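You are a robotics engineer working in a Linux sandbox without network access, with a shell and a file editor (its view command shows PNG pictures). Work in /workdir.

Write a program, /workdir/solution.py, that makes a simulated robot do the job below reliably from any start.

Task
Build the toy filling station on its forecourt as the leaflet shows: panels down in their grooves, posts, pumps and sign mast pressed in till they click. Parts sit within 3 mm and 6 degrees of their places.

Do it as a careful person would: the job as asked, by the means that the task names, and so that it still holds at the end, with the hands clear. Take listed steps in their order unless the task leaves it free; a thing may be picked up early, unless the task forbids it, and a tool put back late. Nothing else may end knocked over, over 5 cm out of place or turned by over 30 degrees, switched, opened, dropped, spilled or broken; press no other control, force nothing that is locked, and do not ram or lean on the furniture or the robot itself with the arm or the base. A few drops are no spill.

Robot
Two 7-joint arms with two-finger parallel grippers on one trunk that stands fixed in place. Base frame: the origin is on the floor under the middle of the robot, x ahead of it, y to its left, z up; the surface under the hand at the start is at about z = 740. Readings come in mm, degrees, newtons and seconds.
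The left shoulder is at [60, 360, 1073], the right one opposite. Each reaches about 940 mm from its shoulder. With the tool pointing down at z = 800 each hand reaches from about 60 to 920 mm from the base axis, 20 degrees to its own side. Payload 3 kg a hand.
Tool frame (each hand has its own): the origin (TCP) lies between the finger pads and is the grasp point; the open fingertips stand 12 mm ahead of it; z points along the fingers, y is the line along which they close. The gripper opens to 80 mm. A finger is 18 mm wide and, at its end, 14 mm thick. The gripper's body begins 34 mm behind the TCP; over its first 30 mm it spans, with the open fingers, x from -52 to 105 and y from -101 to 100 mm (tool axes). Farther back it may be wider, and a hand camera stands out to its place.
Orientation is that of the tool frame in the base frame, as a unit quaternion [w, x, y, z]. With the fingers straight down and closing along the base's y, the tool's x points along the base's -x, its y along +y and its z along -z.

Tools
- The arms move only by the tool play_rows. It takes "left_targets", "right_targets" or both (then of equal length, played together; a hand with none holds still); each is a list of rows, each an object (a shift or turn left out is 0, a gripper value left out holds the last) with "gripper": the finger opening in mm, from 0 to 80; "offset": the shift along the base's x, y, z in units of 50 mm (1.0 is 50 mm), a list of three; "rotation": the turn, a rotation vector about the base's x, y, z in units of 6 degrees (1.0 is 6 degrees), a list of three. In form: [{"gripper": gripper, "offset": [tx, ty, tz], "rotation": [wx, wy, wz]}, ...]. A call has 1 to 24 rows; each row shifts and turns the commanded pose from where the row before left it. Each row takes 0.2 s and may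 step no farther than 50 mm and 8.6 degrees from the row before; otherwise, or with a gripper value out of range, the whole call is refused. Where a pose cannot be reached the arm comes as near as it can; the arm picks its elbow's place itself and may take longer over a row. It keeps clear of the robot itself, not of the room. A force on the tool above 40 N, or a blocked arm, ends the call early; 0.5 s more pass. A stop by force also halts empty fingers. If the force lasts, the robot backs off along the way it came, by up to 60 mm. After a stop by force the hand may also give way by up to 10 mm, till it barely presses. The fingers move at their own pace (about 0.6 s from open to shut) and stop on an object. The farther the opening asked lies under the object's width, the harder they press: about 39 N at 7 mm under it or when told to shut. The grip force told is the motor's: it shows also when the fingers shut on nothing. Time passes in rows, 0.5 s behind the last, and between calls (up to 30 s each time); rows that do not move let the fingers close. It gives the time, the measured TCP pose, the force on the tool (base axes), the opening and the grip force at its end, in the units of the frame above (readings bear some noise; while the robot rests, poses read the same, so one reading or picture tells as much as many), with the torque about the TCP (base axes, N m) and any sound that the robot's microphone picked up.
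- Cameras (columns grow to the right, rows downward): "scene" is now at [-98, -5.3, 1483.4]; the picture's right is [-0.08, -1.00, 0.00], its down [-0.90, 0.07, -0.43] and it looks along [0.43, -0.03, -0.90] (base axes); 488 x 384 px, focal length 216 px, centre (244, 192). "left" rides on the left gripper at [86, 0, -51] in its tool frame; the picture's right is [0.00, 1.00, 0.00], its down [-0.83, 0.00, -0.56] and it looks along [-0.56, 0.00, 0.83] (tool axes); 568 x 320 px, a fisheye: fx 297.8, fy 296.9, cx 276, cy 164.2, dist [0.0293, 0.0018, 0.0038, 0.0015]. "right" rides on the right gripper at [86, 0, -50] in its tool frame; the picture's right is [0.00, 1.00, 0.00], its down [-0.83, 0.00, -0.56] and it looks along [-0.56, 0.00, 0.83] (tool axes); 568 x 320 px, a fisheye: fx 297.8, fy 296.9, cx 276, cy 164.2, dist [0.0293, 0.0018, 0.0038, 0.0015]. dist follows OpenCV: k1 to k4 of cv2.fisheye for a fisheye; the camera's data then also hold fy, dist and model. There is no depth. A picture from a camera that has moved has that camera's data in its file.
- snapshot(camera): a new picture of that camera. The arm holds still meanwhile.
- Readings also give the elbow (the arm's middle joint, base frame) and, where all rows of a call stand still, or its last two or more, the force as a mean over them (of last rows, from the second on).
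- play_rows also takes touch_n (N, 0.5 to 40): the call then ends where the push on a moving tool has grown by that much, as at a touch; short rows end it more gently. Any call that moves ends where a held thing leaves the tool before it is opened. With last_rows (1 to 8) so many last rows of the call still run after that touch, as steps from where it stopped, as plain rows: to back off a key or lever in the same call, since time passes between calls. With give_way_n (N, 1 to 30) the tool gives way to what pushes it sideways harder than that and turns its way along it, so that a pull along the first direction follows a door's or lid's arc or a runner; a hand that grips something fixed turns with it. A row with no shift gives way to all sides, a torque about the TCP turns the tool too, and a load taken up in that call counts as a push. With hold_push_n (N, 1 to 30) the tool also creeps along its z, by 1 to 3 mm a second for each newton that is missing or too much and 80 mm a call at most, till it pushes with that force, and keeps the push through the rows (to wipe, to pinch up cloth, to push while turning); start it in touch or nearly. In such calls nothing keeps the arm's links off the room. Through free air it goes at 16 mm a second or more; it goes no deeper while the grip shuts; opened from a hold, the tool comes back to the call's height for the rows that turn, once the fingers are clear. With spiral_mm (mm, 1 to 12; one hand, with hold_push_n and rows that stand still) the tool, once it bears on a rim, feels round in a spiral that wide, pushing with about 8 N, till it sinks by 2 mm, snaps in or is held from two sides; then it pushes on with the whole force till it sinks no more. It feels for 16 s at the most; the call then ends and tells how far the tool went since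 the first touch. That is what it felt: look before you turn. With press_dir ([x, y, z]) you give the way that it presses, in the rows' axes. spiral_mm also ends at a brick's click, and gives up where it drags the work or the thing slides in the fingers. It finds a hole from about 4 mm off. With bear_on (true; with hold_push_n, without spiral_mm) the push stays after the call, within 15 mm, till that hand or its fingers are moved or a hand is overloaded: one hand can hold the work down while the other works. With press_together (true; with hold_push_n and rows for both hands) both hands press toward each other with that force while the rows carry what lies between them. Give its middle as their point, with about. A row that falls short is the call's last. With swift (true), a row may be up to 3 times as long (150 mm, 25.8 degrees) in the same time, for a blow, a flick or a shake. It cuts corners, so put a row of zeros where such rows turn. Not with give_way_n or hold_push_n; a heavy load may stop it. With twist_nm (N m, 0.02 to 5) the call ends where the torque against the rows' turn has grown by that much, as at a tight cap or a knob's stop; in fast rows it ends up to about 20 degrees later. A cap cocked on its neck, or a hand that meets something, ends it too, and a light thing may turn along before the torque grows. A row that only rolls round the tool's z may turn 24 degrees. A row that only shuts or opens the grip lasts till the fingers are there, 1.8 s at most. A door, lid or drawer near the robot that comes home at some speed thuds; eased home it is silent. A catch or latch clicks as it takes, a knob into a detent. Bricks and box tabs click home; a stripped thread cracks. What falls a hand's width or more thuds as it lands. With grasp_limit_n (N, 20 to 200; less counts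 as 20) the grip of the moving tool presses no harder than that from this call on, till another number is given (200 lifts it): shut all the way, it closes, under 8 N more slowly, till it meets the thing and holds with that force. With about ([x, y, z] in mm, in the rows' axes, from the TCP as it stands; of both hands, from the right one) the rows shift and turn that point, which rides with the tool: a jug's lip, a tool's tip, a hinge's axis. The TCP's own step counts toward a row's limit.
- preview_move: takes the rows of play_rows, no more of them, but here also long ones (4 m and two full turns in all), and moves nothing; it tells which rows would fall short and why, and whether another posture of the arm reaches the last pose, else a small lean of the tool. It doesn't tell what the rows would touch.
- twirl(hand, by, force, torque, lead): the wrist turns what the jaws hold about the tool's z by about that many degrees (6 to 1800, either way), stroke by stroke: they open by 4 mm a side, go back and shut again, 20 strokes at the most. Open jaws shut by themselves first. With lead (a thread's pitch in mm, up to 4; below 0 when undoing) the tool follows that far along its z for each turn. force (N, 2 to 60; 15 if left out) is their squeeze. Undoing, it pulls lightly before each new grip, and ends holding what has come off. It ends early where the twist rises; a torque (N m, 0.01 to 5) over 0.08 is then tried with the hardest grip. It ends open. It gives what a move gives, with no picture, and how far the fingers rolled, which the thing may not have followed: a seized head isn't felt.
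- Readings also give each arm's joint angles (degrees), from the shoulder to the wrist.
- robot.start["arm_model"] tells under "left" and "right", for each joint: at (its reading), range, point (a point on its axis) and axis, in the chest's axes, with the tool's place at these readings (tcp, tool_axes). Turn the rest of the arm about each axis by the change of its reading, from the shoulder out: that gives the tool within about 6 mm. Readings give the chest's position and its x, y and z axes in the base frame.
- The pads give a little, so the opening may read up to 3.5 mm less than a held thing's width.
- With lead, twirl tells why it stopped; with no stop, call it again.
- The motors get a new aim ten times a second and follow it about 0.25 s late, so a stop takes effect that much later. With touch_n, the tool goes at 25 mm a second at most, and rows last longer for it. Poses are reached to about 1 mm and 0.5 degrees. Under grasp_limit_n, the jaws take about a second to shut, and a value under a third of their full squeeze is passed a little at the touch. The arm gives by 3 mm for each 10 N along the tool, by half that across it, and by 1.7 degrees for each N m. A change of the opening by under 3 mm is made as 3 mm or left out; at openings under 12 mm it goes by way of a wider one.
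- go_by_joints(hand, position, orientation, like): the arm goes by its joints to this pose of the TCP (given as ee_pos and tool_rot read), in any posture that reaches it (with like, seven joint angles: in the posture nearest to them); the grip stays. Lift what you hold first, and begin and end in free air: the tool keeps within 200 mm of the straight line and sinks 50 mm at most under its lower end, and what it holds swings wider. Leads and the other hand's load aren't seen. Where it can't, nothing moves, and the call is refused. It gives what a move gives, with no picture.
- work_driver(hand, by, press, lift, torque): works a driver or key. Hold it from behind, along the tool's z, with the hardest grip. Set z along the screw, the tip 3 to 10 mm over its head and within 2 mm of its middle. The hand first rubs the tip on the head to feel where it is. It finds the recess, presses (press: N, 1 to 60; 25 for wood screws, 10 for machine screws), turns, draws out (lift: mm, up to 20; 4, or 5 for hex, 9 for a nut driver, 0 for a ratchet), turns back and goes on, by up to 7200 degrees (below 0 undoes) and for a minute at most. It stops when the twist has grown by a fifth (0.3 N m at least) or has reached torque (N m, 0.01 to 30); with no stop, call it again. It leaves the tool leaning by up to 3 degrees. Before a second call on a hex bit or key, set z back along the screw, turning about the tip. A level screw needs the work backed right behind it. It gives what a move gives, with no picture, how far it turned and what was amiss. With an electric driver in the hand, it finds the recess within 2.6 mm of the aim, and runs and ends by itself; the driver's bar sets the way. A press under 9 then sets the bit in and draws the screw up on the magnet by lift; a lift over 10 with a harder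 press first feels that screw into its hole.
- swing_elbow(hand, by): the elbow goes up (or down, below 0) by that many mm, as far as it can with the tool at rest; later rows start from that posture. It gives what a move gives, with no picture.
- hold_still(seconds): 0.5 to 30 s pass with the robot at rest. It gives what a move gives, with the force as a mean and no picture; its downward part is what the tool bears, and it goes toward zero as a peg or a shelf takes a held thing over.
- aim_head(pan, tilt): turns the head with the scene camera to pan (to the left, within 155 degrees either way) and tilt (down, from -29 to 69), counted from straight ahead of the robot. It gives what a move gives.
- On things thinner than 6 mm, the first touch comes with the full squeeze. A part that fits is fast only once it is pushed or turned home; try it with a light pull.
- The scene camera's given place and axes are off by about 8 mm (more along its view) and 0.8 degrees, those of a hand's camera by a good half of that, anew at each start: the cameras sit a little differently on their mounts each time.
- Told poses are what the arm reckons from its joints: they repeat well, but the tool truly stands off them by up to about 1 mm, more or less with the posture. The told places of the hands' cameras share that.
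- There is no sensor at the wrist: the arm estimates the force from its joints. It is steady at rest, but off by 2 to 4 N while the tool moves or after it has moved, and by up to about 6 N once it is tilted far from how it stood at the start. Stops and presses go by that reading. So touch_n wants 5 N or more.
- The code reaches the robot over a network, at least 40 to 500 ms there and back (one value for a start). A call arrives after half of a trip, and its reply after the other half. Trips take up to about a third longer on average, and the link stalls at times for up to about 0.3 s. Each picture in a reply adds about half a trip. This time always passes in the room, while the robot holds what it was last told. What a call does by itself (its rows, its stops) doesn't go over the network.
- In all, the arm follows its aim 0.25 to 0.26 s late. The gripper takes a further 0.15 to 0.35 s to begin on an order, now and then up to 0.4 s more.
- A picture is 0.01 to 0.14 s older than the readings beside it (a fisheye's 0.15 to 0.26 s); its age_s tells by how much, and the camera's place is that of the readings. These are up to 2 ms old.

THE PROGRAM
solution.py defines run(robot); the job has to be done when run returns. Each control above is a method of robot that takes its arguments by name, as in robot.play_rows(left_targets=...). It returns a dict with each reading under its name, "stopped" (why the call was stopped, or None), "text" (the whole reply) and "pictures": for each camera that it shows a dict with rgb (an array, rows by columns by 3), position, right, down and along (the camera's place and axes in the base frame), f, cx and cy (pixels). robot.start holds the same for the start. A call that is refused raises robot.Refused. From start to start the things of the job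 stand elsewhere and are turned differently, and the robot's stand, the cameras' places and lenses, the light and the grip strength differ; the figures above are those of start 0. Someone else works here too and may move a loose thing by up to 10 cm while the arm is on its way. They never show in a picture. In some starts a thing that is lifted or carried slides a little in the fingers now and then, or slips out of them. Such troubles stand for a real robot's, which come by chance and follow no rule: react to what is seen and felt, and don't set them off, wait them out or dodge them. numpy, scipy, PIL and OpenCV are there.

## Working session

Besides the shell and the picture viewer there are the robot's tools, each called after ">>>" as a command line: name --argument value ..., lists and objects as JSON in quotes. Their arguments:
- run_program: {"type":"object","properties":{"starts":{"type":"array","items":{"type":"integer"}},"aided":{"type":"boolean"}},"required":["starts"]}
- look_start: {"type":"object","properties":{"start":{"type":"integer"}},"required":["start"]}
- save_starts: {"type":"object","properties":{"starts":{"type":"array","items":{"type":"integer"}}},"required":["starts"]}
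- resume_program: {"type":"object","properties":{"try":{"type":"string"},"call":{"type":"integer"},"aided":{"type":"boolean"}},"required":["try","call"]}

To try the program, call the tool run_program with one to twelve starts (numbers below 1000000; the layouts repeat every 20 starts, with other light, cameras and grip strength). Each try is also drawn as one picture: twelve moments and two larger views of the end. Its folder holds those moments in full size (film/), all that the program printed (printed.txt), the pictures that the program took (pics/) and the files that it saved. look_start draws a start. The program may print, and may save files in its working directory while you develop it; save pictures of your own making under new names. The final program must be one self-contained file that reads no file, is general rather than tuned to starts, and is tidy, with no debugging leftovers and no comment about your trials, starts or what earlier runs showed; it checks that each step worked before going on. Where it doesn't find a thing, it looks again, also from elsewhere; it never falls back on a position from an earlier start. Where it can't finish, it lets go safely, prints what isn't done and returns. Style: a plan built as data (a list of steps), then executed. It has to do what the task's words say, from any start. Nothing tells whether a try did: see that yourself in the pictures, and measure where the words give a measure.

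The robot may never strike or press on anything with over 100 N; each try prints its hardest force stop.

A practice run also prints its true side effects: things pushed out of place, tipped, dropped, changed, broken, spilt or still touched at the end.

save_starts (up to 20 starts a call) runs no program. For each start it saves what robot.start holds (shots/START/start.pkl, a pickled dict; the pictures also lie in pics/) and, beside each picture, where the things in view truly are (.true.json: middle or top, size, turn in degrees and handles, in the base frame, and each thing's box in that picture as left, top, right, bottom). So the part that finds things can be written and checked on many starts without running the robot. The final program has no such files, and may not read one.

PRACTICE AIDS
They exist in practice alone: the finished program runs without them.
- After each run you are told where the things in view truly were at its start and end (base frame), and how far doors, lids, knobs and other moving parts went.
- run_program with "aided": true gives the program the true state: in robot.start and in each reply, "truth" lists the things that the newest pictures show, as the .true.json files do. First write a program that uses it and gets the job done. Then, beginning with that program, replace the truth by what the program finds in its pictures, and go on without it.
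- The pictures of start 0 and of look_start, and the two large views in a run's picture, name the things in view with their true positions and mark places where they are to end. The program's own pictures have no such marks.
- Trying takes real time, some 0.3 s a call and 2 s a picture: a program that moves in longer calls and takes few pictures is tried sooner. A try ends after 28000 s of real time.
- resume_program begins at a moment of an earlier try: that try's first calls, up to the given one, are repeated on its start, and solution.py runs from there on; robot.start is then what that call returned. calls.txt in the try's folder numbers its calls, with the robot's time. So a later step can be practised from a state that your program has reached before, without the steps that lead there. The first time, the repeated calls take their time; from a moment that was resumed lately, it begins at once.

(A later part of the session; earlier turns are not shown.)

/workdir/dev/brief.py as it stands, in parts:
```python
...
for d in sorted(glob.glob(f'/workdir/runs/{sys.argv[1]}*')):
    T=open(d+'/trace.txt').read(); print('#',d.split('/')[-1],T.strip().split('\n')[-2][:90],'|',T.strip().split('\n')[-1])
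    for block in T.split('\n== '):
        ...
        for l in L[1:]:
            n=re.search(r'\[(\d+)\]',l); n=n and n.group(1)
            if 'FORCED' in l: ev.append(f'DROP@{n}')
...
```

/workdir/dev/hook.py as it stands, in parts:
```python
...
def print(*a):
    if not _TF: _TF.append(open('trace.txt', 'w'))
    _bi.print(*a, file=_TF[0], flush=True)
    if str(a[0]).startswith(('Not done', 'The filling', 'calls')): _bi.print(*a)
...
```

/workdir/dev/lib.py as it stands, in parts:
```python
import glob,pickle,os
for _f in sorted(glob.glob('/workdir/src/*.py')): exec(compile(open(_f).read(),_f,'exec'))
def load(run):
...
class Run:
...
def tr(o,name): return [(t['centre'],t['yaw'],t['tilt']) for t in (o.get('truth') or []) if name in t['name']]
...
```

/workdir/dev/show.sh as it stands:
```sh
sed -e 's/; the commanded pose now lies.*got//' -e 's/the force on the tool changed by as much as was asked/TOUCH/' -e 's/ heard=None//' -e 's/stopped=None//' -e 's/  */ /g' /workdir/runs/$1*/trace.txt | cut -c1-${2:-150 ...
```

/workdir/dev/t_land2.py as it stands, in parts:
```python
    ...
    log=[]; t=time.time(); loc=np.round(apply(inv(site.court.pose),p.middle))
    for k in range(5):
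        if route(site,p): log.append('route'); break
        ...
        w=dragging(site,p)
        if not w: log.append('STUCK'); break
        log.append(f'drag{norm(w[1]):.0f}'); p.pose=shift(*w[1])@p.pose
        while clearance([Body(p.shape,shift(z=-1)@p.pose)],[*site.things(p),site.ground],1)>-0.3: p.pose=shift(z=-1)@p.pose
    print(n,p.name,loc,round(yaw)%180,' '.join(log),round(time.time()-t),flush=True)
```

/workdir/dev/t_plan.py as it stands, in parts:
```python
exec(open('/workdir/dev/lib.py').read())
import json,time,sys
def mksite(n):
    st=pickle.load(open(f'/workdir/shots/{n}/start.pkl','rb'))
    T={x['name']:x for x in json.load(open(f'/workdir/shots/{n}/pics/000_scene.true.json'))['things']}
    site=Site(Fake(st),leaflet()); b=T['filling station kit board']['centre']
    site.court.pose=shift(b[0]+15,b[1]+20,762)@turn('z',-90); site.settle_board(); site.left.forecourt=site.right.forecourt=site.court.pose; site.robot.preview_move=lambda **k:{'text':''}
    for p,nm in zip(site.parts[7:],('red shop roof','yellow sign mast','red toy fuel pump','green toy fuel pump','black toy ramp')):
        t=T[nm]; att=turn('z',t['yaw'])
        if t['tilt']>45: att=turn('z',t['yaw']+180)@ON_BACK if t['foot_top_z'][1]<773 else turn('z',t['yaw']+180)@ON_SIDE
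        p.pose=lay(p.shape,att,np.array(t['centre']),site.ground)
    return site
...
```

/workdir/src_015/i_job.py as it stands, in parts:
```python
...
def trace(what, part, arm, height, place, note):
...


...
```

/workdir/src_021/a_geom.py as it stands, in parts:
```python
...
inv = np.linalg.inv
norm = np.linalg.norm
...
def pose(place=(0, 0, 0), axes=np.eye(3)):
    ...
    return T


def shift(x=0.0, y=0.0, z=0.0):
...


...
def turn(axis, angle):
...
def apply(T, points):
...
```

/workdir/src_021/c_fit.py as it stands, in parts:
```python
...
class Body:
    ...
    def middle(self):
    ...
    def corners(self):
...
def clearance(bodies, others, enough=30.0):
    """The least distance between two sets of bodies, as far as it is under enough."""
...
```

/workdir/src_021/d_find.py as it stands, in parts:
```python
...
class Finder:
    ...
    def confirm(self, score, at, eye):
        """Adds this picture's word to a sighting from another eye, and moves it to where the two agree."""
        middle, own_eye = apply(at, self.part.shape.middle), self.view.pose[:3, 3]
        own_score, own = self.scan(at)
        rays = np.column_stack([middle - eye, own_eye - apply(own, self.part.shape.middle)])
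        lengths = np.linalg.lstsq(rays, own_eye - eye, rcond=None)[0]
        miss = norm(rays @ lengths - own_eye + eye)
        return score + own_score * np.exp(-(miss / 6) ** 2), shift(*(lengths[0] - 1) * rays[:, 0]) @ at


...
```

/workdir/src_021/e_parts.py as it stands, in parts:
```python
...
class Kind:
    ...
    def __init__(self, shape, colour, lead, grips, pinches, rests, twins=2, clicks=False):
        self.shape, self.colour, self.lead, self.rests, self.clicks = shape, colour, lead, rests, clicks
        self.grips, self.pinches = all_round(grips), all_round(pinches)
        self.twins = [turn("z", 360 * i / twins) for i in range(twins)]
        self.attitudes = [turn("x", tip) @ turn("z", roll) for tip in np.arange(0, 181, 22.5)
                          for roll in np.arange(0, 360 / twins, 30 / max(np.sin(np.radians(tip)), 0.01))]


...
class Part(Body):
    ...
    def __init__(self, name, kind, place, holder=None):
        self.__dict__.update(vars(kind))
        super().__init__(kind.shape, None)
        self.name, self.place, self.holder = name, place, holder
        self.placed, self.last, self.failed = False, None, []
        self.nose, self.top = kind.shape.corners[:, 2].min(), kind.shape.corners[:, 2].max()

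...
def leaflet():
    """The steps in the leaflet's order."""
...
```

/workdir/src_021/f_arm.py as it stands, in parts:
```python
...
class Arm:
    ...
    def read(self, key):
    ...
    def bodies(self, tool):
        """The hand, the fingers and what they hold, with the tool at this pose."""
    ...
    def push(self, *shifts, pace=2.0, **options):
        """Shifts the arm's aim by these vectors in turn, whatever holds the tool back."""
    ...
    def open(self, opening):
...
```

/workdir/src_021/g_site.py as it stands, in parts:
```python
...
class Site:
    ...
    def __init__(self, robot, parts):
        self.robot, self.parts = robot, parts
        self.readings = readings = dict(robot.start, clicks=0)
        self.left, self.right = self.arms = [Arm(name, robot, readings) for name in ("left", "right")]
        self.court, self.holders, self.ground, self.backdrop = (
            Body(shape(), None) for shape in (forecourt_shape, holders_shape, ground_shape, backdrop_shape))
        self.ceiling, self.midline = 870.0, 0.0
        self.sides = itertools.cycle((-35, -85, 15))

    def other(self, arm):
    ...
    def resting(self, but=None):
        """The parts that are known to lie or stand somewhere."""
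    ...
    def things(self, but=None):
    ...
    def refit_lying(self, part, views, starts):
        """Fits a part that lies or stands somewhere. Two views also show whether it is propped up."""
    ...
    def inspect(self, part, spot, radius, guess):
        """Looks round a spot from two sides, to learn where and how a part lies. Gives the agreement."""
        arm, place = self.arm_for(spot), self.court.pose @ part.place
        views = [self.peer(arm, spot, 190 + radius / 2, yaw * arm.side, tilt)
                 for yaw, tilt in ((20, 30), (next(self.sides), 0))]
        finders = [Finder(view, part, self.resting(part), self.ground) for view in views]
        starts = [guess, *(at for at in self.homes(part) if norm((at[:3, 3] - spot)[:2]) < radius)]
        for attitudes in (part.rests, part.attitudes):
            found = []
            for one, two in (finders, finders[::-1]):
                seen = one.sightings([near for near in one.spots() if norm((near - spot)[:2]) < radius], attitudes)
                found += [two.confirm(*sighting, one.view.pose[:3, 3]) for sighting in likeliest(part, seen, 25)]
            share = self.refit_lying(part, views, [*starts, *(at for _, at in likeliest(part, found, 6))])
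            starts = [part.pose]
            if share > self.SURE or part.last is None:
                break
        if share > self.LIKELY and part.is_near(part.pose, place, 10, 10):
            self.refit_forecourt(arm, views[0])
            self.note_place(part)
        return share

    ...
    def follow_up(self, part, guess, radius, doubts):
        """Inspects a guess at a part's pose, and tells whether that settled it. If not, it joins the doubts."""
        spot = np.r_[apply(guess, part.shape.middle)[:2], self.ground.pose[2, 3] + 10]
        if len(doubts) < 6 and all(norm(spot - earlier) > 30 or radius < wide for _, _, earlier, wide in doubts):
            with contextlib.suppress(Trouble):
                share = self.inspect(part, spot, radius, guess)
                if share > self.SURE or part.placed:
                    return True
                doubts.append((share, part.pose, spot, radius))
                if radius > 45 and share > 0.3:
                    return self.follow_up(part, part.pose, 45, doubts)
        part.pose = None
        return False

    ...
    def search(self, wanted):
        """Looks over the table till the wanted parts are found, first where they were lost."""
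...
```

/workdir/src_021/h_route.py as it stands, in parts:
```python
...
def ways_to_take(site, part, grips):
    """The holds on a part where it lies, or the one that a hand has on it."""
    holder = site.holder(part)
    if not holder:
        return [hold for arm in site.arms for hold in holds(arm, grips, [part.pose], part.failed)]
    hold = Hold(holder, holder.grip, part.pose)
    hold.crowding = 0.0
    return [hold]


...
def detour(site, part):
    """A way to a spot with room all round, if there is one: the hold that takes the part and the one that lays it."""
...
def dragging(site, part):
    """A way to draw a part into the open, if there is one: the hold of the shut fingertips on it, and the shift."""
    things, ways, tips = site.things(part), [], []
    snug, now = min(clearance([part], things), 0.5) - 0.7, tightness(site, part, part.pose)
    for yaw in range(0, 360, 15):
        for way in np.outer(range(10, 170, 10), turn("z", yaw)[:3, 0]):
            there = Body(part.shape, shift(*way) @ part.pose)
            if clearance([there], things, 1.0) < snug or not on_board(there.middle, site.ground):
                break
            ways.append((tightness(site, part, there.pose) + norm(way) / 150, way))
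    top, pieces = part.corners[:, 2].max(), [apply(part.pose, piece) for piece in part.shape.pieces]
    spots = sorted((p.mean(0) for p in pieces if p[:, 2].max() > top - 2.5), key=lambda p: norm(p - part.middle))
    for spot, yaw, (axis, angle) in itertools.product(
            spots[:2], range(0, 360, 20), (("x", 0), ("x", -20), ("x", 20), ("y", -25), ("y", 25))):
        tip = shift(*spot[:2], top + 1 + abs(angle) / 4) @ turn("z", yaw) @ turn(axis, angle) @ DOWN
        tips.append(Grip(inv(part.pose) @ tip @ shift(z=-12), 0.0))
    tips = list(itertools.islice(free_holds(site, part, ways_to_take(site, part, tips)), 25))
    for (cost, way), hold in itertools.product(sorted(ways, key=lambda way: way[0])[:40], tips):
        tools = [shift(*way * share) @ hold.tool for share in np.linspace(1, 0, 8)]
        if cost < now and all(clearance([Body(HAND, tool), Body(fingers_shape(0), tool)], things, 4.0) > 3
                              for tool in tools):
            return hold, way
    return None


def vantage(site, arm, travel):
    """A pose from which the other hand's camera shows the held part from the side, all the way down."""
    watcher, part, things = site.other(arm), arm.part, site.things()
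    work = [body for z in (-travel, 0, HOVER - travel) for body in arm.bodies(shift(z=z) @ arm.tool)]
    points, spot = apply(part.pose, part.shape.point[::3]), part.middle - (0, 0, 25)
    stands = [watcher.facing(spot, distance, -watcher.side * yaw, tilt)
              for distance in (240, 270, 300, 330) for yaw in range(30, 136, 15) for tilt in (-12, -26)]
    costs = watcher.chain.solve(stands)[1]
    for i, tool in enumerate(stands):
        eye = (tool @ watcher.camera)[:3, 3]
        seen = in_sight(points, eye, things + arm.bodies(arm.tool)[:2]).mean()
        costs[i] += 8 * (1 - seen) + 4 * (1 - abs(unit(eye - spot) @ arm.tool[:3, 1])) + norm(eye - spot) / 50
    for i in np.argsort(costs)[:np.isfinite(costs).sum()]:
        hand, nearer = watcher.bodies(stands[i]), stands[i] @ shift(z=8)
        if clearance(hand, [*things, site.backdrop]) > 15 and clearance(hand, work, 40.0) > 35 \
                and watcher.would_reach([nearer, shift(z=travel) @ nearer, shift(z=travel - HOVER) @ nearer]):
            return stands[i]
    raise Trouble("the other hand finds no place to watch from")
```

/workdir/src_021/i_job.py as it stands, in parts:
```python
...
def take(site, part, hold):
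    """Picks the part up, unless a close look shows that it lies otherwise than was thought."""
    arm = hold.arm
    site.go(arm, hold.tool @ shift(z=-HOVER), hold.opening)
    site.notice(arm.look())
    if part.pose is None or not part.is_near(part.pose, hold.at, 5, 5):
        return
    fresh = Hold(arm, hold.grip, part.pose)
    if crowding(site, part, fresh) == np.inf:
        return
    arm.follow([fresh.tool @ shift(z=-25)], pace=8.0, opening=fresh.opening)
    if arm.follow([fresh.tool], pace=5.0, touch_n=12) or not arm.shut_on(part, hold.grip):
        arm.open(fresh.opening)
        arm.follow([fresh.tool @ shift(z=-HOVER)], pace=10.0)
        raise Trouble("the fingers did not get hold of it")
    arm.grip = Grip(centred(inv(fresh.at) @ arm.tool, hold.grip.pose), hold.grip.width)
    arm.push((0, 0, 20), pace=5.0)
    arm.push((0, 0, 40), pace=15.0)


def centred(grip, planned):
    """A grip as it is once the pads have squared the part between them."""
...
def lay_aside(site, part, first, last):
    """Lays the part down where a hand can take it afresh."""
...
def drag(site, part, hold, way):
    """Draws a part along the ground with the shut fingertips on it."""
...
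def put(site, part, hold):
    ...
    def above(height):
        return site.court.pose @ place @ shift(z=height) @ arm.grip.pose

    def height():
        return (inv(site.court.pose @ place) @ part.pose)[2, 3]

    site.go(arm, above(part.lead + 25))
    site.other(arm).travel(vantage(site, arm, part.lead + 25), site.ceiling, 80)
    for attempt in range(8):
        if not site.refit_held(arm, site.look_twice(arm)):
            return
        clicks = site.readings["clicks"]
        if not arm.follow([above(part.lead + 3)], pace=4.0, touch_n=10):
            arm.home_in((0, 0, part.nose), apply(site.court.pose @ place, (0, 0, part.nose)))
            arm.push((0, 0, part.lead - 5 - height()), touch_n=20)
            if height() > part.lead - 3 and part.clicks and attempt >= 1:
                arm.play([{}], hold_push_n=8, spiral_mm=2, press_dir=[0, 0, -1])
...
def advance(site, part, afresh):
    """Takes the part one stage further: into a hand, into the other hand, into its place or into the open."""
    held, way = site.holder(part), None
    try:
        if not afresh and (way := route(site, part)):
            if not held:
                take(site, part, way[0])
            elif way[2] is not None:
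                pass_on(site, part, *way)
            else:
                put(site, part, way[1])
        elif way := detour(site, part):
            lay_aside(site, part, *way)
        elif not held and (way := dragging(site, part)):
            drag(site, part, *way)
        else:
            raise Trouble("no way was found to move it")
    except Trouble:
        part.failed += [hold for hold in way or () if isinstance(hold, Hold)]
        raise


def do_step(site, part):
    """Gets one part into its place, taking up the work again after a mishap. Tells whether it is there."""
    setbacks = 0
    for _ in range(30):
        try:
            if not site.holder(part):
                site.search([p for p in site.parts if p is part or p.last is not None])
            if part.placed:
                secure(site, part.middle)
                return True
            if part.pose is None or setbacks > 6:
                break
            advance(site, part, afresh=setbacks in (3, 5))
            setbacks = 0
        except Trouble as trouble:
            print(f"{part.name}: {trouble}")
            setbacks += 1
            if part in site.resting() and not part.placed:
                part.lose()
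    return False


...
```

```bash
cd /workdir && python - <<'E'
import re
p='/workdir/src/d_find.py'; s=open(p).read()
old="""        miss = norm(rays @ lengths - own_eye + eye)
        return score + own_score * np.exp(-(miss / 6) ** 2), shift(*(lengths[0] - 1) * rays[:, 0]) @ at
"""
new="""        own_score *= np.exp(-(norm(rays @ lengths - own_eye + eye) / 6) ** 2)
        return score + own_score, (shift(*(lengths[0] - 1) * rays[:, 0]) @ at if own_score > score / 3 else at)
"""
assert old in s; open(p,'w').write(s.replace(old,new))
p='/workdir/src/g_site.py'; s=open(p).read()
old="""            if share > self.SURE or part.last is None:
                break
"""
new=old+"""        else:
            share = self.refit_lying(part, views, [part.pose, *(part.pose @ tipped for tipped in part.tippings)])
"""
assert old in s; open(p,'w').write(s.replace(old,new))
p='/workdir/src/e_parts.py'; s=open(p).read()
old="""np.arange(0, 360 / twins, 30 / max(np.sin(np.radians(tip)), 0.01))]
"""
new=old+"""        self.tippings = [pose(shape.middle) @ turn(axis, angle) @ pose(-shape.middle)
                         for axis in "xy" for angle in (-12, 12, 180)]
"""
assert old in s; open(p,'w').write(s.replace(old,new))
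E
ls dev; cat > dev/t_insp2.py <<'E'
"""Repeats logged first inspections after a slip: python dev/t_insp2.py SRC RUN..."""
import sys,re; A=sys.argv[1:]
exec(open('/workdir/dev/lib.py').read().replace('/workdir/src/','/workdir/'+A[0]+'/'))
KEY = dict(zip([p.name for p in leaflet()], ['post']*4+['wall','window','door','roof','mast','red toy','green toy','ramp']))
for run in A[1:]:
    R=Run(run); L=open(R.d+'/trace.txt').read().split('\n')
    for i,l in enumerate(L):
        m=re.match(r'(.*): it slipped out',l)
        if not m: continue
        n=int(re.search(r'\[(\d+)\]',L[i-1])[1]); a,b=[k for k in R.snaps if k>n][:2]
        site,arm,v1=R.site(a,False); s2,a2,v2=R.site(b,False); p=next(q for q in site.parts if q.name==m[1])
        if p.last is None: print(run,m[1],'no last'); continue
        vs=iter([v1,v2]); site.peer=lambda *a,**k: next(vs); site.note_place=lambda p:None
        spot=np.r_[apply(p.last,p.shape.middle)[:2],site.ground.pose[2,3]+10]
        sh=site.inspect(p,spot,130,p.last); T=tr(R.log[b][2],KEY[p.name])+tr(R.log[a][2],KEY[p.name])
        t=min(T,key=lambda t:norm(p.middle-t[0])) if T else ([0,0,0],0,0)
        print(run,m[1],f'{sh:.2f} e{norm(p.middle-t[0]):.0f} tilt {np.degrees(np.arccos(np.clip(p.pose[2,2],-1,1))):.0f}/{t[2]}',flush=True)
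E
R=$(cd runs; ls -d 021_* 018_*); export OMP_NUM_THREADS=1; (timeout 570 python dev/t_insp2.py src_021 $R > /tmp/ia.txt 2>&1 &); timeout 570 python dev/t_insp2.py src $R > /tmp/ib.txt 2>&1; wc -l /tmp/ia.txt /tmp/ib.txt
```

```text
base0.py
brief.py
build.sh
calls.py
cam0.py
drop.py
drops.sh
events.py
hook.py
leaf.py
lib.py
mont.py
pics.py
replay.py
resume.py
show.sh
t_land.py
t_land2.py
t_panel.py
t_plan.py
t_survey.py
trace1.py
x1.py
x2.py
  59 /tmp/ia.txt
  64 /tmp/ib.txt
 123 total
```

```bash
sleep 45; wc -l /tmp/ia.txt /tmp/ib.txt; paste -d'|' /tmp/ia.txt <(sed -E 's/^[^ ]+ [a-z]+( [a-z0-9]+)? ([01]\.)/\2/' /tmp/ib.txt) | awk -F'|' '{n=split($1,a," "); split($2,b," "); if (a[n-3]<0.66 || a[n-3]-b[1]>0.02 || b[1]-a[n-3]>0.02) print}'
```

```text
  64 /tmp/ia.txt
  64 /tmp/ib.txt
 128 total
018_start107 green pump 0.64 e2 tilt 89/90|0.64 e2 tilt 89/90
018_start109 post 1 0.53 e4 tilt 93/99|0.62 e4 tilt 104/99
018_start109 post 2 0.65 e1 tilt 91/90|0.65 e1 tilt 91/90
018_start115 post 4 0.62 e1 tilt 1/0|0.63 e1 tilt 1/0
021_start110 blue window 0.24 e20 tilt 178/13|0.32 e7 tilt 3/13
021_start114 post 4 0.56 e13 tilt 108/71|0.60 e13 tilt 108/71
021_start114 sign mast 0.08 e81 tilt 180/90|0.09 e78 tilt 179/90
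021_start117 post 3 0.65 e1 tilt 0/0|0.65 e1 tilt 0/0
021_start118 sign mast 0.62 e1 tilt 90/90|0.62 e1 tilt 90/90
021_start118 green pump 0.00 e938 tilt 90/90|0.00 e938 tilt 90/90
```

```bash
cd /workdir && cp src_021/e_parts.py src/e_parts.py && cp src_021/g_site.py src/g_site.py && sed -i 's/if radius > 45 and share > 0.3:/if radius > 45 and share > 0.2:/' src/g_site.py && cat dev/t_plan.py | head -30; cat > /tmp/t2.py <<'E'
import sys,re; sys.argv=sys.argv[:1]
__name__='x'; exec(open('/workdir/dev/t_plan.py').read())
for n in range(20):
    site=mksite(n); print(n,' '.join(f"{p.name[:3]}{tuple(int(v) for v in apply(inv(site.court.pose),p.middle)[:2])}" for p in site.parts[7:]))
KEY = dict(zip([p.name for p in leaflet()], ['post']*4+['wall','window','door','roof','mast','red toy','green toy','ramp']))
out=[]
for d in sorted(glob.glob('/workdir/runs/01[5-9]_*')+glob.glob('/workdir/runs/021_*')):
    if not os.path.exists(d+'/trace.txt'): continue
    L=open(d+'/trace.txt').read().split('\n'); R=None
    for i,l in enumerate(L):
        m=re.match(r'(.*): it slipped out',l)
        if not m: continue
        R=R or Run(os.path.basename(d))
        n=int(re.search(r'\[(\d+)\]',L[i-1])[1]); a,b=[k for k in R.snaps if k>n][:2]
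        try: site=R.site(a,False)[0]
        except Exception as e: continue
        p=next(q for q in site.parts if q.name==m[1])
        if p.last is None: continue
        T=tr(R.log[b][2],KEY[p.name])+tr(R.log[a][2],KEY[p.name]); c=apply(p.last,p.shape.middle)
        if T: out.append((p.name.split()[-1] if 'post' not in p.name else 'post',int(c[2]-748),int(min(norm((c-t[0])[:2]) for t in T)),'' if any('FORCED' in x for x in L[i-5:i]) else 'nat'))
for k in sorted({o[0] for o in out}): print(k,sorted(o[1:] if o[3] else o[1:3] for o in out if o[0]==k))
E
python /tmp/t2.py
```

```text
exec(open('/workdir/dev/lib.py').read())
import json,time,sys
def mksite(n):
    st=pickle.load(open(f'/workdir/shots/{n}/start.pkl','rb'))
    T={x['name']:x for x in json.load(open(f'/workdir/shots/{n}/pics/000_scene.true.json'))['things']}
    site=Site(Fake(st),leaflet()); b=T['filling station kit board']['centre']
    site.court.pose=shift(b[0]+15,b[1]+20,762)@turn('z',-90); site.settle_board(); site.left.forecourt=site.right.forecourt=site.court.pose; site.robot.preview_move=lambda **k:{'text':''}
    for p,nm in zip(site.parts[7:],('red shop roof','yellow sign mast','red toy fuel pump','green toy fuel pump','black toy ramp')):
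        t=T[nm]; att=turn('z',t['yaw'])
        if t['tilt']>45: att=turn('z',t['yaw']+180)@ON_BACK if t['foot_top_z'][1]<773 else turn('z',t['yaw']+180)@ON_SIDE
        p.pose=lay(p.shape,att,np.array(t['centre']),site.ground)
    return site
def hs(h): return f'{h.arm.name[0]} w{h.grip.width} at{np.round(h.grip.pose[:3,3])} lean{lean(h.tool):.0f} yaw{heading(h.tool@DOWN):.0f} c{h.cost:.1f}+{h.crowding:.1f}'
def watch(site,p,b):
    arm=b.arm; T=shift(z=p.lead+16)@b.tool
    arm.readings[arm.name+'_ee_pos']=T[:3,3]; arm.readings[arm.name+'_tool_rot']=np.roll(Rotation.from_matrix(T[:3,:3]).as_quat(),1); arm.readings[arm.name+'_finger_gap']=b.grip.width
    arm.part,arm.grip=p,b.grip; p.pose=T@inv(b.grip.pose)
    try:
        r=vantage(site,arm,p.lead+16); w=site.other(arm); eye=(r@w.camera)[:3,3]
        return f'| yaw{heading(r@DOWN):.0f} lean{lean(r):.0f} d{norm(eye-p.middle):.0f} ax{abs(unit(eye-p.middle)@T[:3,1]):.1f} c{w.chain.solve([r])[1][0]:.1f}'
    except Trouble: return 'NO VANTAGE'
    finally: arm.part=None; arm.readings[arm.name+'_finger_gap']=80
if __name__=='__main__':
  for n in map(int,sys.argv[2:]):
    site=mksite(n); print('start',n,site.court.pose[:2,3])
    for i,p in enumerate(site.parts):
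        t=time.time()
        if i>=int(sys.argv[1]):
          try:
            way=route(site,p)
0 roo(399, 29) sig(185, 33) red(180, 78) gre(171, -122) ram(-18, -151)
1 roo(384, -114) sig(149, -37) red(293, -40) gre(176, 80) ram(229, -1)
2 roo(387, 98) sig(282, 53) red(292, -56) gre(191, -56) ram(256, -179)
3 roo(389, 120) sig(220, 34) red(183, 104) gre(192, -86) ram(180, -179)
4 roo(416, 46) sig(181, -51) red(127, -169) gre(194, 48) ram(249, -145)
5 roo(380, 132) sig(322, -75) red(-15, -175) gre(168, 45) ram(309, 6)
6 roo(395, 112) sig(99, -178) red(307, -12) gre(143, -125) ram(18, -140)
7 roo(393, 159) sig(164, 105) red(9, -139) gre(263, 48) ram(188, -111)
8 roo(326, -165) sig(98, -122) red(-43, -184) gre(200, -116) ram(211, -42)
9 roo(431, -48) sig(311, 69) red(84, -182) gre(190, 11) ram(275, -8)
10 roo(438, 89) sig(290, 112) red(174, -121) gre(174, -61) ram(243, -35)
11 roo(442, -53) sig(265, -78) red(303, -168) gre(66, -153) ram(239, 27)
12 roo(395, -20) sig(214, -88) red(231, -147) gre(169, -169) ram(39, -167)
13 roo(446, 57) sig(265, -59) red(58, -142) gre(281, 22) ram(181, -118)
14 roo(412, 102) sig(189, 20) red(145, -156) gre(204, -62) ram(195, 108)
15 roo(444, 46) sig(205, 39) red(316, -172) gre(225, -30) ram(73, -141)
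16 roo(406, 11) sig(319, -12) red(173, -103) gre(193, 35) ram(25, -179)
17 roo(389, 12) sig(149, 20) red(89, -163) gre(201, 82) ram(-4, -177)
18 roo(421, 4) sig(281, 111) red(210, -103) gre(264, -171) ram(178, -24)
19 roo(427, -5) sig(308, -181) red(226, -135) gre(157, -47) ram(141, -175)
door [(80, 0), (80, 7), (127, 0), (162, 1), (162, 5), (162, 149), (163, 8, 'nat')]
mast [(64, 10, 'nat'), (100, 0), (151, 4), (166, 80), (170, 55), (175, 78), (178, 62), (179, 150), (182, 112, 'nat')]
post [(76, 0), (78, 3), (90, 0), (103, 0), (104, 0, 'nat'), (104, 1, 'nat'), (135, 95), (137, 0), (137, 49), (170, 24), (170, 46), (170, 51), (170, 52), (170, 58), (170, 65), (171, 0), (171, 34), (171, 38), (171, 44, 'nat'), (172, 0), (172, 1), (172, 1), (172, 63), (172, 71), (191, 45, 'nat')]
pump [(42, 1), (69, 9, 'nat'), (88, 1), (104, 0), (104, 1), (142, 11), (148, 111), (157, 17), (157, 44, 'nat'), (158, 34), (159, 13), (160, 53), (160, 54), (160, 110, 'nat'), (170, 62), (178, 14), (178, 30), (187, 0), (188, 145, 'nat')]
ramp [(30, 0), (103, 2), (104, 0), (137, 0), (138, 0), (138, 0), (138, 15, 'nat'), (139, 0), (170, 93)]
roof [(59, 1), (107, 0), (111, 1), (141, 1), (142, 3), (142, 4), (143, 1), (145, 1), (146, 0)]
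wall [(80, 8), (128, 0), (128, 9), (129, 3), (162, 52)]
window [(47, 0), (68, 9), (161, 40), (163, 163), (163, 165), (164, 24)]
```

```bash
cd /workdir && sh dev/show.sh 021_start113 170 | sed -n '/== red pump/,/== green/p' | grep -v "v=1" | head -90
```

```text
== red pump 1027.3
 [537] route 11.1s l w27.9 at[ 0. -4. 9.] lean10 yaw65 c3.4+0.0 -> r w19.8 at[ 0. 0. 48.] lean0 yaw90 c0.4+0.7 meet [434. -70. 933.]
 [541] go_by_joints left True [303. -90. 940.] elbow [ 274. 322. 1317.]
 [549] route 2.2s -> r w19.8 at[ 0. 0. 52.] lean0 yaw90 c0.8+0.6 meet [434. -70. 933.]
 [551] go_by_joints left True [434. -58. 978.] elbow [ 137. 292. 1382.9]
 [557] held 0.61/75 moved [-0.43 -0.35 1.28 0.05 -0.85 -0. ] gap 27.4
 [566] FORCED DROP red pump
 [568] play_rows heard=thud
 [569] LOST red pump placed=False
red pump: it slipped out of the fingers
 [575] refit_lying red pump 0.79 v=2 n=8 [484. -27. 771.] err 1 tilt 90/90 d=272
 [575] NO ROUTE
 [575] drag l w0.0 at[ -4. -27. 28.] lean20 yaw-60 c1.4+2.1 [-154.55 -41.41 0. ] [484. -27. 771.]
 [581] play_rows stopped=stopped in row 7 (left hand): TOUCH
 [587] LOST red pump placed=False
 [595] refit_lying red pump 0.38 v=2 n=7 [472. -29. 771.] err 11 tilt 90/90 d=308
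 [595] refit_lying red pump 0.38 v=2 n=7 [473. -29. 771.] err 10 tilt 90/90 d=309
 [601] refit_lying red pump 0.82 v=2 n=8 [482. -26. 771.] err 1 tilt 90/90 d=221
 [601] NO ROUTE
 [601] drag l w0.0 at[ -4. -27. 28.] lean20 yaw-60 c1.4+2.2 [-154.55 -41.41 0. ] [482. -26. 771.]
 [607] play_rows stopped=stopped in row 7 (left hand): TOUCH
 [608] play_rows stopped=stopped in row 11 (left hand): the force on the tool passed its limit at 40 N (the readings are from after the stop); the commanded pose is now t
 [609] LOST red pump placed=False
 [617] refit_lying red pump 0.28 v=2 n=7 [471. -37. 770.] err 11 tilt 90/90 d=309
 [617] refit_lying red pump 0.25 v=2 n=7 [471. -36. 770.] err 10 tilt 90/90 d=309
 [626] refit_lying red pump 0.78 v=2 n=8 [477. -28. 771.] err 1 tilt 89/90 d=220
 [626] NO ROUTE
 [626] drag l w0.0 at[ -4. -27. 28.] lean20 yaw-60 c1.4+1.8 [-160. 0. 0.] [477. -28. 771.]
 [632] play_rows stopped=stopped in row 6 (left hand): TOUCH
 [638] LOST red pump placed=False
 [646] refit_lying red pump 0.30 v=2 n=7 [447. -27. 773.] err 26 tilt 96/90 d=299
 [646] refit_lying red pump 0.32 v=2 n=7 [448. -27. 773.] err 25 tilt 96/90 d=299
 [652] refit_lying red pump 0.83 v=2 n=8 [472. -27. 772.] err 1 tilt 90/90 d=222
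 [652] NO ROUTE
 [652] drag r w0.0 at[ -3. -27. 29.] lean20 yaw100 c1.3+3.0 [-160. 0. 0.] [472. -27. 772.]
 [656] play_rows stopped=stopped in row 7 (right hand): TOUCH
 [662] LOST red pump placed=False
 [668] refit_lying red pump 0.80 v=2 n=7 [458. -22. 772.] err 2 tilt 89/90 d=308
 [668] NO ROUTE
 [668] drag r w0.0 at[ -3. -28. 25.] lean20 yaw-0 c1.2+2.2 [-154.55 -41.41 0. ] [458. -22. 772.]
 [672] play_rows stopped=stopped in row 6 (right hand): TOUCH
 [678] LOST red pump placed=False
 [684] refit_lying red pump 0.22 v=2 n=7 [441. -21. 776.] err 12 tilt 88/90 d=302
 [684] refit_lying red pump 0.24 v=2 n=7 [441. -21. 776.] err 12 tilt 88/90 d=303
 [693] refit_lying red pump 0.80 v=2 n=8 [451. -24. 771.] err 2 tilt 89/90 d=220
 [693] NO ROUTE
 [693] drag r w0.0 at[ -2. -28. 24.] lean20 yaw20 c1.2+2.7 [-144.89 38.82 0. ] [451. -24. 771.]
 [697] play_rows stopped=stopped in row 7 (right hand): TOUCH
 [702] LOST red pump placed=False
 [708] refit_lying red pump 0.36 v=2 n=7 [418. -18. 771.] err 23 tilt 90/90 d=294
 [708] refit_lying red pump 0.36 v=2 n=7 [418. -18. 771.] err 24 tilt 90/90 d=293
 [714] refit_lying red pump 0.77 v=2 n=7 [440. -15. 771.] err 2 tilt 90/90 d=222
 [714] NO ROUTE
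 [714] drag r w0.0 at[ -1. -27. 31.] lean20 yaw60 c1.2+3.3 [-140. 0. 0.] [440. -15. 771.]
 [718] play_rows stopped=stopped in row 6 (right hand): TOUCH
 [719] play_rows stopped=stopped in row 10 (right hand): the force on the tool passed its limit at 40 N (the readings are from after the stop); the commanded pose is now 
 [720] LOST red pump placed=False
 [726] refit_lying red pump 0.32 v=2 n=7 [408. -14. 774.] err 26 tilt 96/90 d=288
 [726] refit_lying red pump 0.36 v=2 n=7 [408. -14. 774.] err 26 tilt 96/90 d=288
 [732] refit_lying red pump 0.76 v=2 n=7 [433. -11. 771.] err 1 tilt 90/90 d=223
 [732] NO ROUTE
 [732] drag r w0.0 at[ -2. -27. 23.] lean20 yaw20 c1.2+2.6 [-130. 0. 0.] [433. -11. 771.]
 [736] play_rows stopped=stopped in row 6 (right hand): TOUCH
 [741] LOST red pump placed=False
 [747] refit_lying red pump 0.79 v=2 n=7 [429. -8. 771.] err 1 tilt 90/90 d=298
 [747] NO ROUTE
 [747] drag l w0.0 at[ -3. -27. 24.] lean20 yaw180 c1.2+2.8 [-130. 0. 0.] [429. -8. 771.]
 [754] play_rows stopped=stopped in row 5 (left hand): TOUCH
 [759] LOST red pump placed=False
 [768] refit_lying red pump 0.84 v=2 n=7 [424. -5. 771.] err 1 tilt 90/90 d=298
 [768] NO ROUTE
 [768] drag l w0.0 at[ -3. -27. 24.] lean20 yaw180 c1.2+1.7 [-120. 0. 0.] [424. -5. 771.]
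 [775] play_rows stopped=stopped in row 5 (left hand): TOUCH
 [780] LOST red pump placed=False
 [789] refit_lying red pump 0.80 v=2 n=7 [416. -2. 771.] err 2 tilt 90/90 d=292
 [789] NO ROUTE
 [789] detour l w63.4 at[-3. -8. 22.] lean20 yaw-128 c4.1+2.7 -> l w63.4 at[-3. -8. 22.] lean20 yaw-0 c4.4+0.0 [319.12 50.52 764.41]
 [803] play_rows stopped=stopped in row 20 (left hand): TOUCH
 [806] LOST red pump placed=False
 [812] refit_lying red pump 0.87 v=2 n=7 [316. 51. 758.] err 0 tilt 90/90 d=267
 [812] route 6.6s l w27.9 at[ 0. -4. 9.] lean10 yaw-89 c1.9+0.0 -> r w19.8 at[ 0. 0. 48.] lean0 yaw90 c2.4+0.7 meet [434. -70. 933.]
 [817] play_rows stopped=stopped in row 5 (left hand): the force on the tool passed its limit at 40 N (the readings are from after the stop); the commanded pose is now th
red pump: the fingers did not get hold of it
 [819] LOST red pump placed=False
 [825] refit_lying red pump 0.85 v=2 n=7 [316. 51. 758.] err 0 tilt 90/90 d=266
 [825] route 7.3s r w27.9 at[ 0. -4. 9.] lean10 yaw-90 c2.7+0.0 -> l w19.8 at[-0. 0. 48.] lean0 yaw90 c5.1+0.7 meet [434. -70. 933.]
 [837] route 2.4s -> l w19.8 at[-0. 0. 48.] lean0 yaw90 c5.1+0.7 meet [434. -70. 933.]
 [838] play_rows stopped=stopped in row 21 (right hand): the held thing left the tool; the commanded pose is now the measured one heard=thud
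 [838] LOST red pump placed=False
red pump: it slipped out of the fingers
```

```bash
cd /workdir && python - <<'E'
def sub(p,old,new):
    s=open(p).read(); assert s.count(old)==1,(p,old); open(p,'w').write(s.replace(old,new))
sub('src/h_route.py','''def vantage(site, arm, travel):''','''def in_the_way(site, part):
    """The nearest part that waits its turn and is tall enough to keep a hand off this one, if there is one."""
    tall = [p for p in site.resting(part) if not p.placed and p.corners[:, 2].max() > part.middle[2] + 35]
    return min(tall, key=lambda p: norm(p.middle - part.middle), default=None)


def inward(site, arm):
    """The free shift that brings a held part from the table's front edge further in."""
    room = max(-60 - apply(inv(site.ground.pose), arm.part.middle)[1], 0)
    free = np.zeros(3)
    for way in np.outer(np.arange(20, room, 20), site.ground.pose[:3, 1]):
        if clearance(arm.bodies(shift(*way) @ arm.tool), site.things(), 15.0) < 12:
            break
        free = way
    return free


def vantage(site, arm, travel):''')
sub('src/i_job.py','''    arm.push((0, 0, 40), pace=15.0)


def centred''','''    arm.push((0, 0, 30), pace=15.0)
    arm.push(inward(site, arm), pace=20.0)


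def centred''')
sub('src/i_job.py','''            drag(site, part, *way)
        else:''','''            drag(site, part, *way)
        elif not held and (other := in_the_way(site, part)) and (way := detour(site, other)):
            lay_aside(site, other, *way)
        else:''')
sub('src/i_job.py','''            advance(site, part, afresh=setbacks in (3, 5))
''','''            moving = next((arm.part for arm in site.arms if arm.part), part)
            advance(site, moving, afresh=setbacks in (3, 5) or moving is not part)
''')
sub('src/h_route.py','if cost < now and all(','if cost < now - 0.5 and all(')
s=open('dev/t_land.py').read()
s=s.replace("""        if not w: log.append('STUCK'); break
""","""        if not w:
            o=in_the_way(site,p); w=o and detour(site,o)
            if w: log.append('move:'+o.name.replace(' ','')); o.pose=w[1].at; continue
            log.append('STUCK'); break
""").replace("range(5)","range(8)")
open('dev/t_land2.py','w').write(s)
E
grep -n "def clearance" -A22 src/c_fit.py; export OMP_NUM_THREADS=1; (timeout 560 python dev/t_land2.py 5 40 0 4 > /tmp/la.txt 2>&1 &) ; timeout 560 python dev/t_land2.py 6 40 3 7 > /tmp/lb.txt 2>&1; wc -l /tmp/la.txt /tmp/lb.txt; grep -h "STUCK\|move\|Error" /tmp/la.txt /tmp/lb.txt
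```

```text
98:def clearance(bodies, others, enough=30.0):
99-    """The least distance between two sets of bodies, as far as it is under enough."""
100-    least = enough
101-    for one, two in itertools.product(bodies, others):
102-        for a, b in ((one, two), (two, one)):
103-            if norm(a.middle - b.middle) < a.shape.radius + b.shape.radius + least:
104-                points = apply(inv(b.pose) @ a.pose, a.shape.skin)
105-                near = (points > b.shape.corners.min(0) - least) & (points < b.shape.corners.max(0) + least)
106-                least = b.shape.distance(points[near.all(1)]).min(initial=least)
107-    return least
108-
109-
110-def visible_edges(view, body, bodies):
111-    """Points on the body's edges that the view shows, in the body's frame."""
112-    s = body.shape
113-    sight = unit(apply(inv(body.pose), view.pose[:3, 3]) - s.point)
114-    one, two = (s.first * sight).sum(1), (s.second * sight).sum(1)
115-    flat = s.rounded < 0
116-    outline = ~flat & ((one > 0) != (two > 0))
117-    crease = (s.rounded == 0) & (one > 0.15) & (two > 0.15)
118-    outward = unit(np.cross(s.tangent, sight))
119-    side = np.where(flat[:, None], s.second, s.first + s.second)
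120-    outward *= np.sign((outward * side).sum(1))[:, None]
  32 /tmp/la.txt
  40 /tmp/lb.txt
  72 total
2 post 4 [-128.   12.   -6.] 84 move:reddoor drag30 drag160 route 19
10 post 4 [-226.  -35.   -6.] 157 drag60 move:reddoor detour route 13
15 post 2 [-156.   39.    5.] 157 drag20 move:reddoor detour route 11
17 blue window [-141.   43.    2.] 33 drag10 move:reddoor move:reddoor move:reddoor move:reddoor move:reddoor move:reddoor move:reddoor 23
10 post 4 [-191.  -30.   -6.] 168 drag20 move:reddoor route 17
11 yellow wall [-46.  63.   2.] 159 move:reddoor move:reddoor move:reddoor move:reddoor move:reddoor move:reddoor move:reddoor move:reddoor 27
1 yellow wall [-85. 132. -12.] 83 move:reddoor move:reddoor move:reddoor move:reddoor move:reddoor move:reddoor move:reddoor move:reddoor 14
```

```bash
cd /workdir && python - <<'E'
def sub(p,old,new,n=1):
    s=open(p).read(); assert s.count(old)==n,(p,old,s.count(old)); open(p,'w').write(s.replace(old,new))
sub('src/h_route.py','''    tall = [p for p in site.resting(part) if not p.placed and p.corners[:, 2].max() > part.middle[2] + 35]
    return min(tall, key=lambda p: norm(p.middle - part.middle), default=None)''','''    near = {p: norm(p.middle - part.middle) for p in site.resting(part) if not p.placed}
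    tall = [p for p in near if near[p] < 140 and p.corners[:, 2].max() > part.middle[2] + 35]
    return min(tall, key=near.get, default=None)''')
sub('src/h_route.py','part.failed','site.failed',2)
sub('src/i_job.py','part.failed','site.failed')
sub('src/e_parts.py','self.placed, self.last, self.failed = False, None, []','self.placed, self.last = False, None')
sub('src/g_site.py','''        self.sides = itertools.cycle((-35, -85, 15))
''','''        self.sides, self.failed = itertools.cycle((-35, -85, 15)), []
''')
E
cat dev/hook.py | head -70; cat dev/resume.py; cat dev/build.sh
```

```text
# ======== development hooks
import pickle as _pk, time as _time
np.set_printoptions(suppress=True, precision=2, linewidth=170)
SITES = []; RESUME = None
import builtins as _bi
_TF = []
def print(*a):
    if not _TF: _TF.append(open('trace.txt', 'w'))
    _bi.print(*a, file=_TF[0], flush=True)
    if str(a[0]).startswith(('Not done', 'The filling', 'calls')): _bi.print(*a)
def _state():
    if not SITES: return None
    s = SITES[-1]
    return dict(court=s.court.pose, ground=s.ground.pose, parts=[(p.pose, p.placed, p.last) for p in s.parts],
        arms={a.name: dict(mount=a.mount, camera=a.camera, forecourt=a.forecourt, part=a.part and s.parts.index(a.part),
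                           grip=a.grip and (a.grip.pose, a.grip.width)) for a in s.arms})
def _restore(site, st):
    if st['ground'] is not None: site.court.pose = st['ground']; site.settle_board()
    site.court.pose = st['court']; site.ground.pose = site.holders.pose = site.backdrop.pose = st['ground']
    if st['ground'] is not None: site.ceiling = st['ground'][2, 3] + 115
    for p, t in zip(site.parts, st['parts']): p.pose, p.placed, p.last = t[0], t[1], (t[2] if np.ndim(t[2]) == 2 else None)
    for a in site.arms:
        A = st['arms'][a.name]; a.mount, a.forecourt = A['mount'], A['forecourt']
        a.part = None if A['part'] is None else site.parts[A['part']]; a.grip = A['grip'] and Grip(*A['grip'])
class _Log:
    def __init__(s, robot):
        s._r = robot; s.start = robot.start; s.Refused = robot.Refused; s.n = 0
        s.f = open('log.pkl', 'wb')
        if RESUME:
            s.start = RESUME['start']
        s._put('start', {}, s.start, None)
    def _put(s, name, kw, o, st):
        o = dict(o)
        if o.get('pictures'):
            o['pictures'] = {c: {**p, 'rgb': cv2.imencode('.png', p['rgb'])[1]} for c, p in o['pictures'].items()}
        _pk.dump((name, kw, o, st), s.f); s.f.flush()
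    def __getattr__(s, name):
        def call(**kw):
            st = _state(); s.n += 1
            try: o = getattr(s._r, name)(**kw)
            except s.Refused as e:
                s._put(name, kw, {'refused': str(e)}, st); print(f'   [{s.n}] {name} REFUSED {e}'); raise
            s._put(name, kw, o, st)
            if o.get('truth'): s.truth = o['truth']
            if o.get('stopped') or o.get('heard'): print(f'   [{s.n}] {name} stopped={o.get("stopped")} heard={o.get("heard")}')
            if name == 'play_rows':
                for l in o['text'].split('\n'):
                    if 'out of reach' in l: print(f'   [{s.n}]', l[l.index('(row'):][:110])
            return o
        return call
def p6(T): return np.round(np.r_[T[:3, 3], rotvec(T)], 2)
_init, _survey = Site.__init__, Site.survey
def _init2(s, *a): _init(s, *a); SITES.append(s)
def _survey2(s):
    if not RESUME: return _survey(s)
    s.left.readings.update({k: v for k, v in LOG._r.start.items() if k != 'pictures'}); _restore(s, RESUME['state']); s.readings['clicks'] = sum(p.placed and p.clicks for p in s.parts)
Site.__init__, Site.survey = _init2, _survey2
_run = run
def run(robot):
    global LOG
    LOG = _Log(robot)
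    t = _time.process_time(); w = _time.time()
    try: _run(LOG)
    except Exception:
        import traceback; print(traceback.format_exc()); raise
    finally: print('calls', LOG.n, 'cpu', round(_time.process_time() - t), 'wall', round(_time.time() - w))
"""python dev/resume.py RUN N: writes /tmp/res.py, which restores the program's state after its call N."""
import sys,pickle,base64,numpy as np
sys.path.insert(0,'/workdir/dev'); import replay as RP
d,log=RP.calls(sys.argv[1]); n=int(sys.argv[2]); st=RP.decode(log[0][2]); st.pop('truth',None)
st['pictures']={c:{**p,'rgb':p['rgb'][:8,:8].copy()} for c,p in st['pictures'].items()}
open('/tmp/res.py','w').write('import base64\nRESUME = _pk.loads(base64.b64decode(%r))\n'%base64.b64encode(pickle.dumps(dict(start=st,state=log[n+1][3]))))
print(d,'call',n-sum(c[0]=='preview_move' and 0 for c in log[:n+1]))
cd /workdir; cat src/*.py dev/hook.py dev/trace1.py $@ > solution.py; python -c "import solution"
```

```bash
cd /workdir && python dev/resume.py 021_start114 149 && sh dev/build.sh /tmp/res.py && sed -n '145,152p' runs/021_start114/calls.txt | cut -c1-120
```

```text
/workdir/runs/021_start114 call 149
145 338.7 s play_rows
146 340.5 s play_rows
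147 342.6 s play_rows
148 344.9 s play_rows
149 346.7 s play_rows
150 349.7 s play_rows
151 351.1 s play_rows
152 351.4 s snapshot
```

>>> resume_program --try "021_start114" --call 149 --aided true

```text
start 114: the program ran to its end; ended at 1546 s after 631 calls; force stops 1, the hardest at 40 N; side effects: none; picture: runs/022_start114/film.png
truly, at the start (base frame, mm): red door panel middle [550.0, 250.0, 782.0], turned -90.0 degrees; blue window panel middle [550.0, 350.0, 782.0], turned -90.0 degrees; yellow wall panel middle [635.0, 250.0, 782.0], turned -90.0 degrees; red shop roof middle [658.0, -372.0, 762.0], turned 125.0 degrees; black toy ramp middle [663.0, -155.0, 758.0], turned -7.0 degrees; grooved post middle [460.0, 225.0, 792.0], turned -90.0 degrees; grooved post middle [460.0, 280.0, 792.0], turned -90.0 degrees; grooved post middle [460.0, 335.0, 792.0], turned -90.0 degrees; grooved post middle [460.0, 390.0, 792.0], turned -90.0 degrees; red toy fuel pump middle [399.0, -106.0, 758.0], turned 100.0 degrees; green toy fuel pump middle [492.0, -164.0, 758.0], turned -151.0 degrees; yellow sign mast middle [575.0, -149.0, 755.0], turned -151.0 degrees; filling station kit board middle [540.0, 20.0, 752.0], turned -90.0 degrees; toy forecourt middle [555.0, 34.0, 755.0], turned -90.0 degrees; filling station leaflet middle [858.0, 53.0, 873.0], turned -98.0 degrees
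truly, at the end (base frame, mm): red door panel middle [559.0, 105.0, 796.0], turned -90.0 degrees; blue window panel middle [596.0, 141.0, 796.0], turned 0.0 degrees; yellow wall panel middle [631.0, 105.0, 796.0], turned -90.0 degrees; red shop roof middle [596.0, 105.0, 846.0], turned 90.0 degrees; black toy ramp middle [514.0, -103.0, 758.0], turned -90.0 degrees; grooved post middle [631.0, 141.0, 796.0], turned -89.0 degrees; grooved post middle [631.0, 69.0, 796.0], turned -180.0 degrees; grooved post middle [559.0, 142.0, 796.0], turned -179.0 degrees; grooved post middle [559.0, 70.0, 796.0], turned -90.0 degrees; red toy fuel pump middle [577.0, 9.0, 784.0], turned 90.0 degrees; green toy fuel pump middle [577.0, -47.0, 784.0], turned -90.0 degrees; yellow sign mast middle [627.0, -47.0, 805.0], turned 91.0 degrees; blue lead middle [471.0, 735.0, 742.0]
The filling station is built.
calls 631 cpu 132 wall 1489
```

```bash
cd /workdir && python dev/brief.py 022; sh dev/show.sh 022 170 | sed -n '/== post 2/,/== post 3/p' | grep -v "v=1" | head -50
```

```text
# 022_start114 The filling station is built. | calls 631 cpu 132 wall 1489
   post 2: detour@6 x4; lost red door placed=False@22; insp 0.84 e1 x4; lost post 3 placed=False@44; lost blue window placed=False@66 (looks 3, stops 0)
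   red door: detour@304; insp 0.91 e1 (looks 2, stops 0)
   ramp: the fingers did not get hold of it; insp 0.72 e1 (looks 1, stops 0)
== post 2 357.5
 [6] NO ROUTE
 [6] detour l w4.0 at[24. 0. 60.] lean0 yaw-89 c0.1+0.0 -> l w4.0 at[24. 0. 60.] lean0 yaw-90 c0.4+0.0 [594.66 276.51 807.34]
 [19] play_rows stopped=stopped in row 21 (left hand): TOUCH
 [22] LOST red door placed=False
 [28] refit_lying red door 0.84 v=2 n=8 [600. 304. 750.] err 1 tilt 90/90 d=277
 [28] NO ROUTE
 [28] detour l w16.0 at[ 0. 1. 71.] lean10 yaw1 c0.4+0.0 -> l w16.0 at[ 0. 1. 71.] lean10 yaw-60 c1.2+0.0 [625.23 379.59 827.95]
 [41] play_rows stopped=stopped in row 19 (left hand): TOUCH
 [44] LOST post 3 placed=False
 [50] refit_lying post 3 0.79 v=2 n=7 [626. 379. 791.] err 1 tilt 0/0 d=236
 [50] NO ROUTE
 [50] detour l w4.0 at[24. 0. 60.] lean0 yaw-90 c0.1+0.0 -> l w4.0 at[24. 0. 60.] lean0 yaw-60 c1.5+0.0 [428.53 79.84 807.34]
 [63] play_rows stopped=stopped in row 21 (left hand): TOUCH
 [66] LOST blue window placed=False
 [72] refit_lying blue window 0.83 v=2 n=7 [418. 100. 782.] err 1 tilt 0/0 d=244
 [72] NO ROUTE
 [72] detour l w16.0 at[ 0. -6. 47.] lean1 yaw-39 c0.1+0.0 -> l w16.0 at[ 0. -6. 47.] lean0 yaw-120 c4.8+0.3 [409.78 -30.93 761.36]
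 [85] play_rows stopped=stopped in row 20 (left hand): TOUCH
 [88] LOST post 2 placed=False
 [96] refit_lying post 2 0.77 v=2 n=7 [416. -19. 756.] err 1 tilt 89/90 d=270
 [96] route 3.9s r w16.0 at[ 0. -6. 14.] lean1 yaw-120 c0.3+0.1 -> l w16.0 at[ 0. 0. 59.] lean0 yaw-89 c0.1+0.0 meet [ 534. -129. 929.]
 [107] route 4.2s -> l w16.0 at[ 0. 0. 59.] lean0 yaw-89 c0.1+0.0 meet [ 534. -129. 928.]
 [115] held 0.74/146 moved [ 4.88 -0.6 0.68 0.08 2.72 -0.09] gap 15.2
 [117] route 2.3s -> l w16.0 at[ 0. 0. 59.] lean0 yaw-89 c0.1+0.0 meet [ 534. -129. 927.]
 [125] held 0.64/113 moved [-0.79 0.35 1.45 0.13 -1.04 0.09] gap 15.2
 [138] vantage yaw60 lean26 d288
 [143] held 0.92/92 0.67/150 moved [-1.93 0.12 -1.59 0.3 0.83 -0.19] gap 15.9
 [146] push h=4.7 nose [-0.21 -0.26] [ 0.14 -0.1 -0.2 ] F [ 0.6 1.8 -1.5] 
 [147] push h=1.9 nose [-0.01 -0.25] [ 0.14 -0.1 -0.2 ] F [ 3.3 1.9 -1.5] 
 [149] play_rows heard=snap
 [156] sits [ 0.19 -0.02 0.24 -0.05 -0.25 0.57]
== post 3 691.8
```

```bash
cd /workdir && sh dev/build.sh && cp -r src src_023
```

```text
(no output)
```

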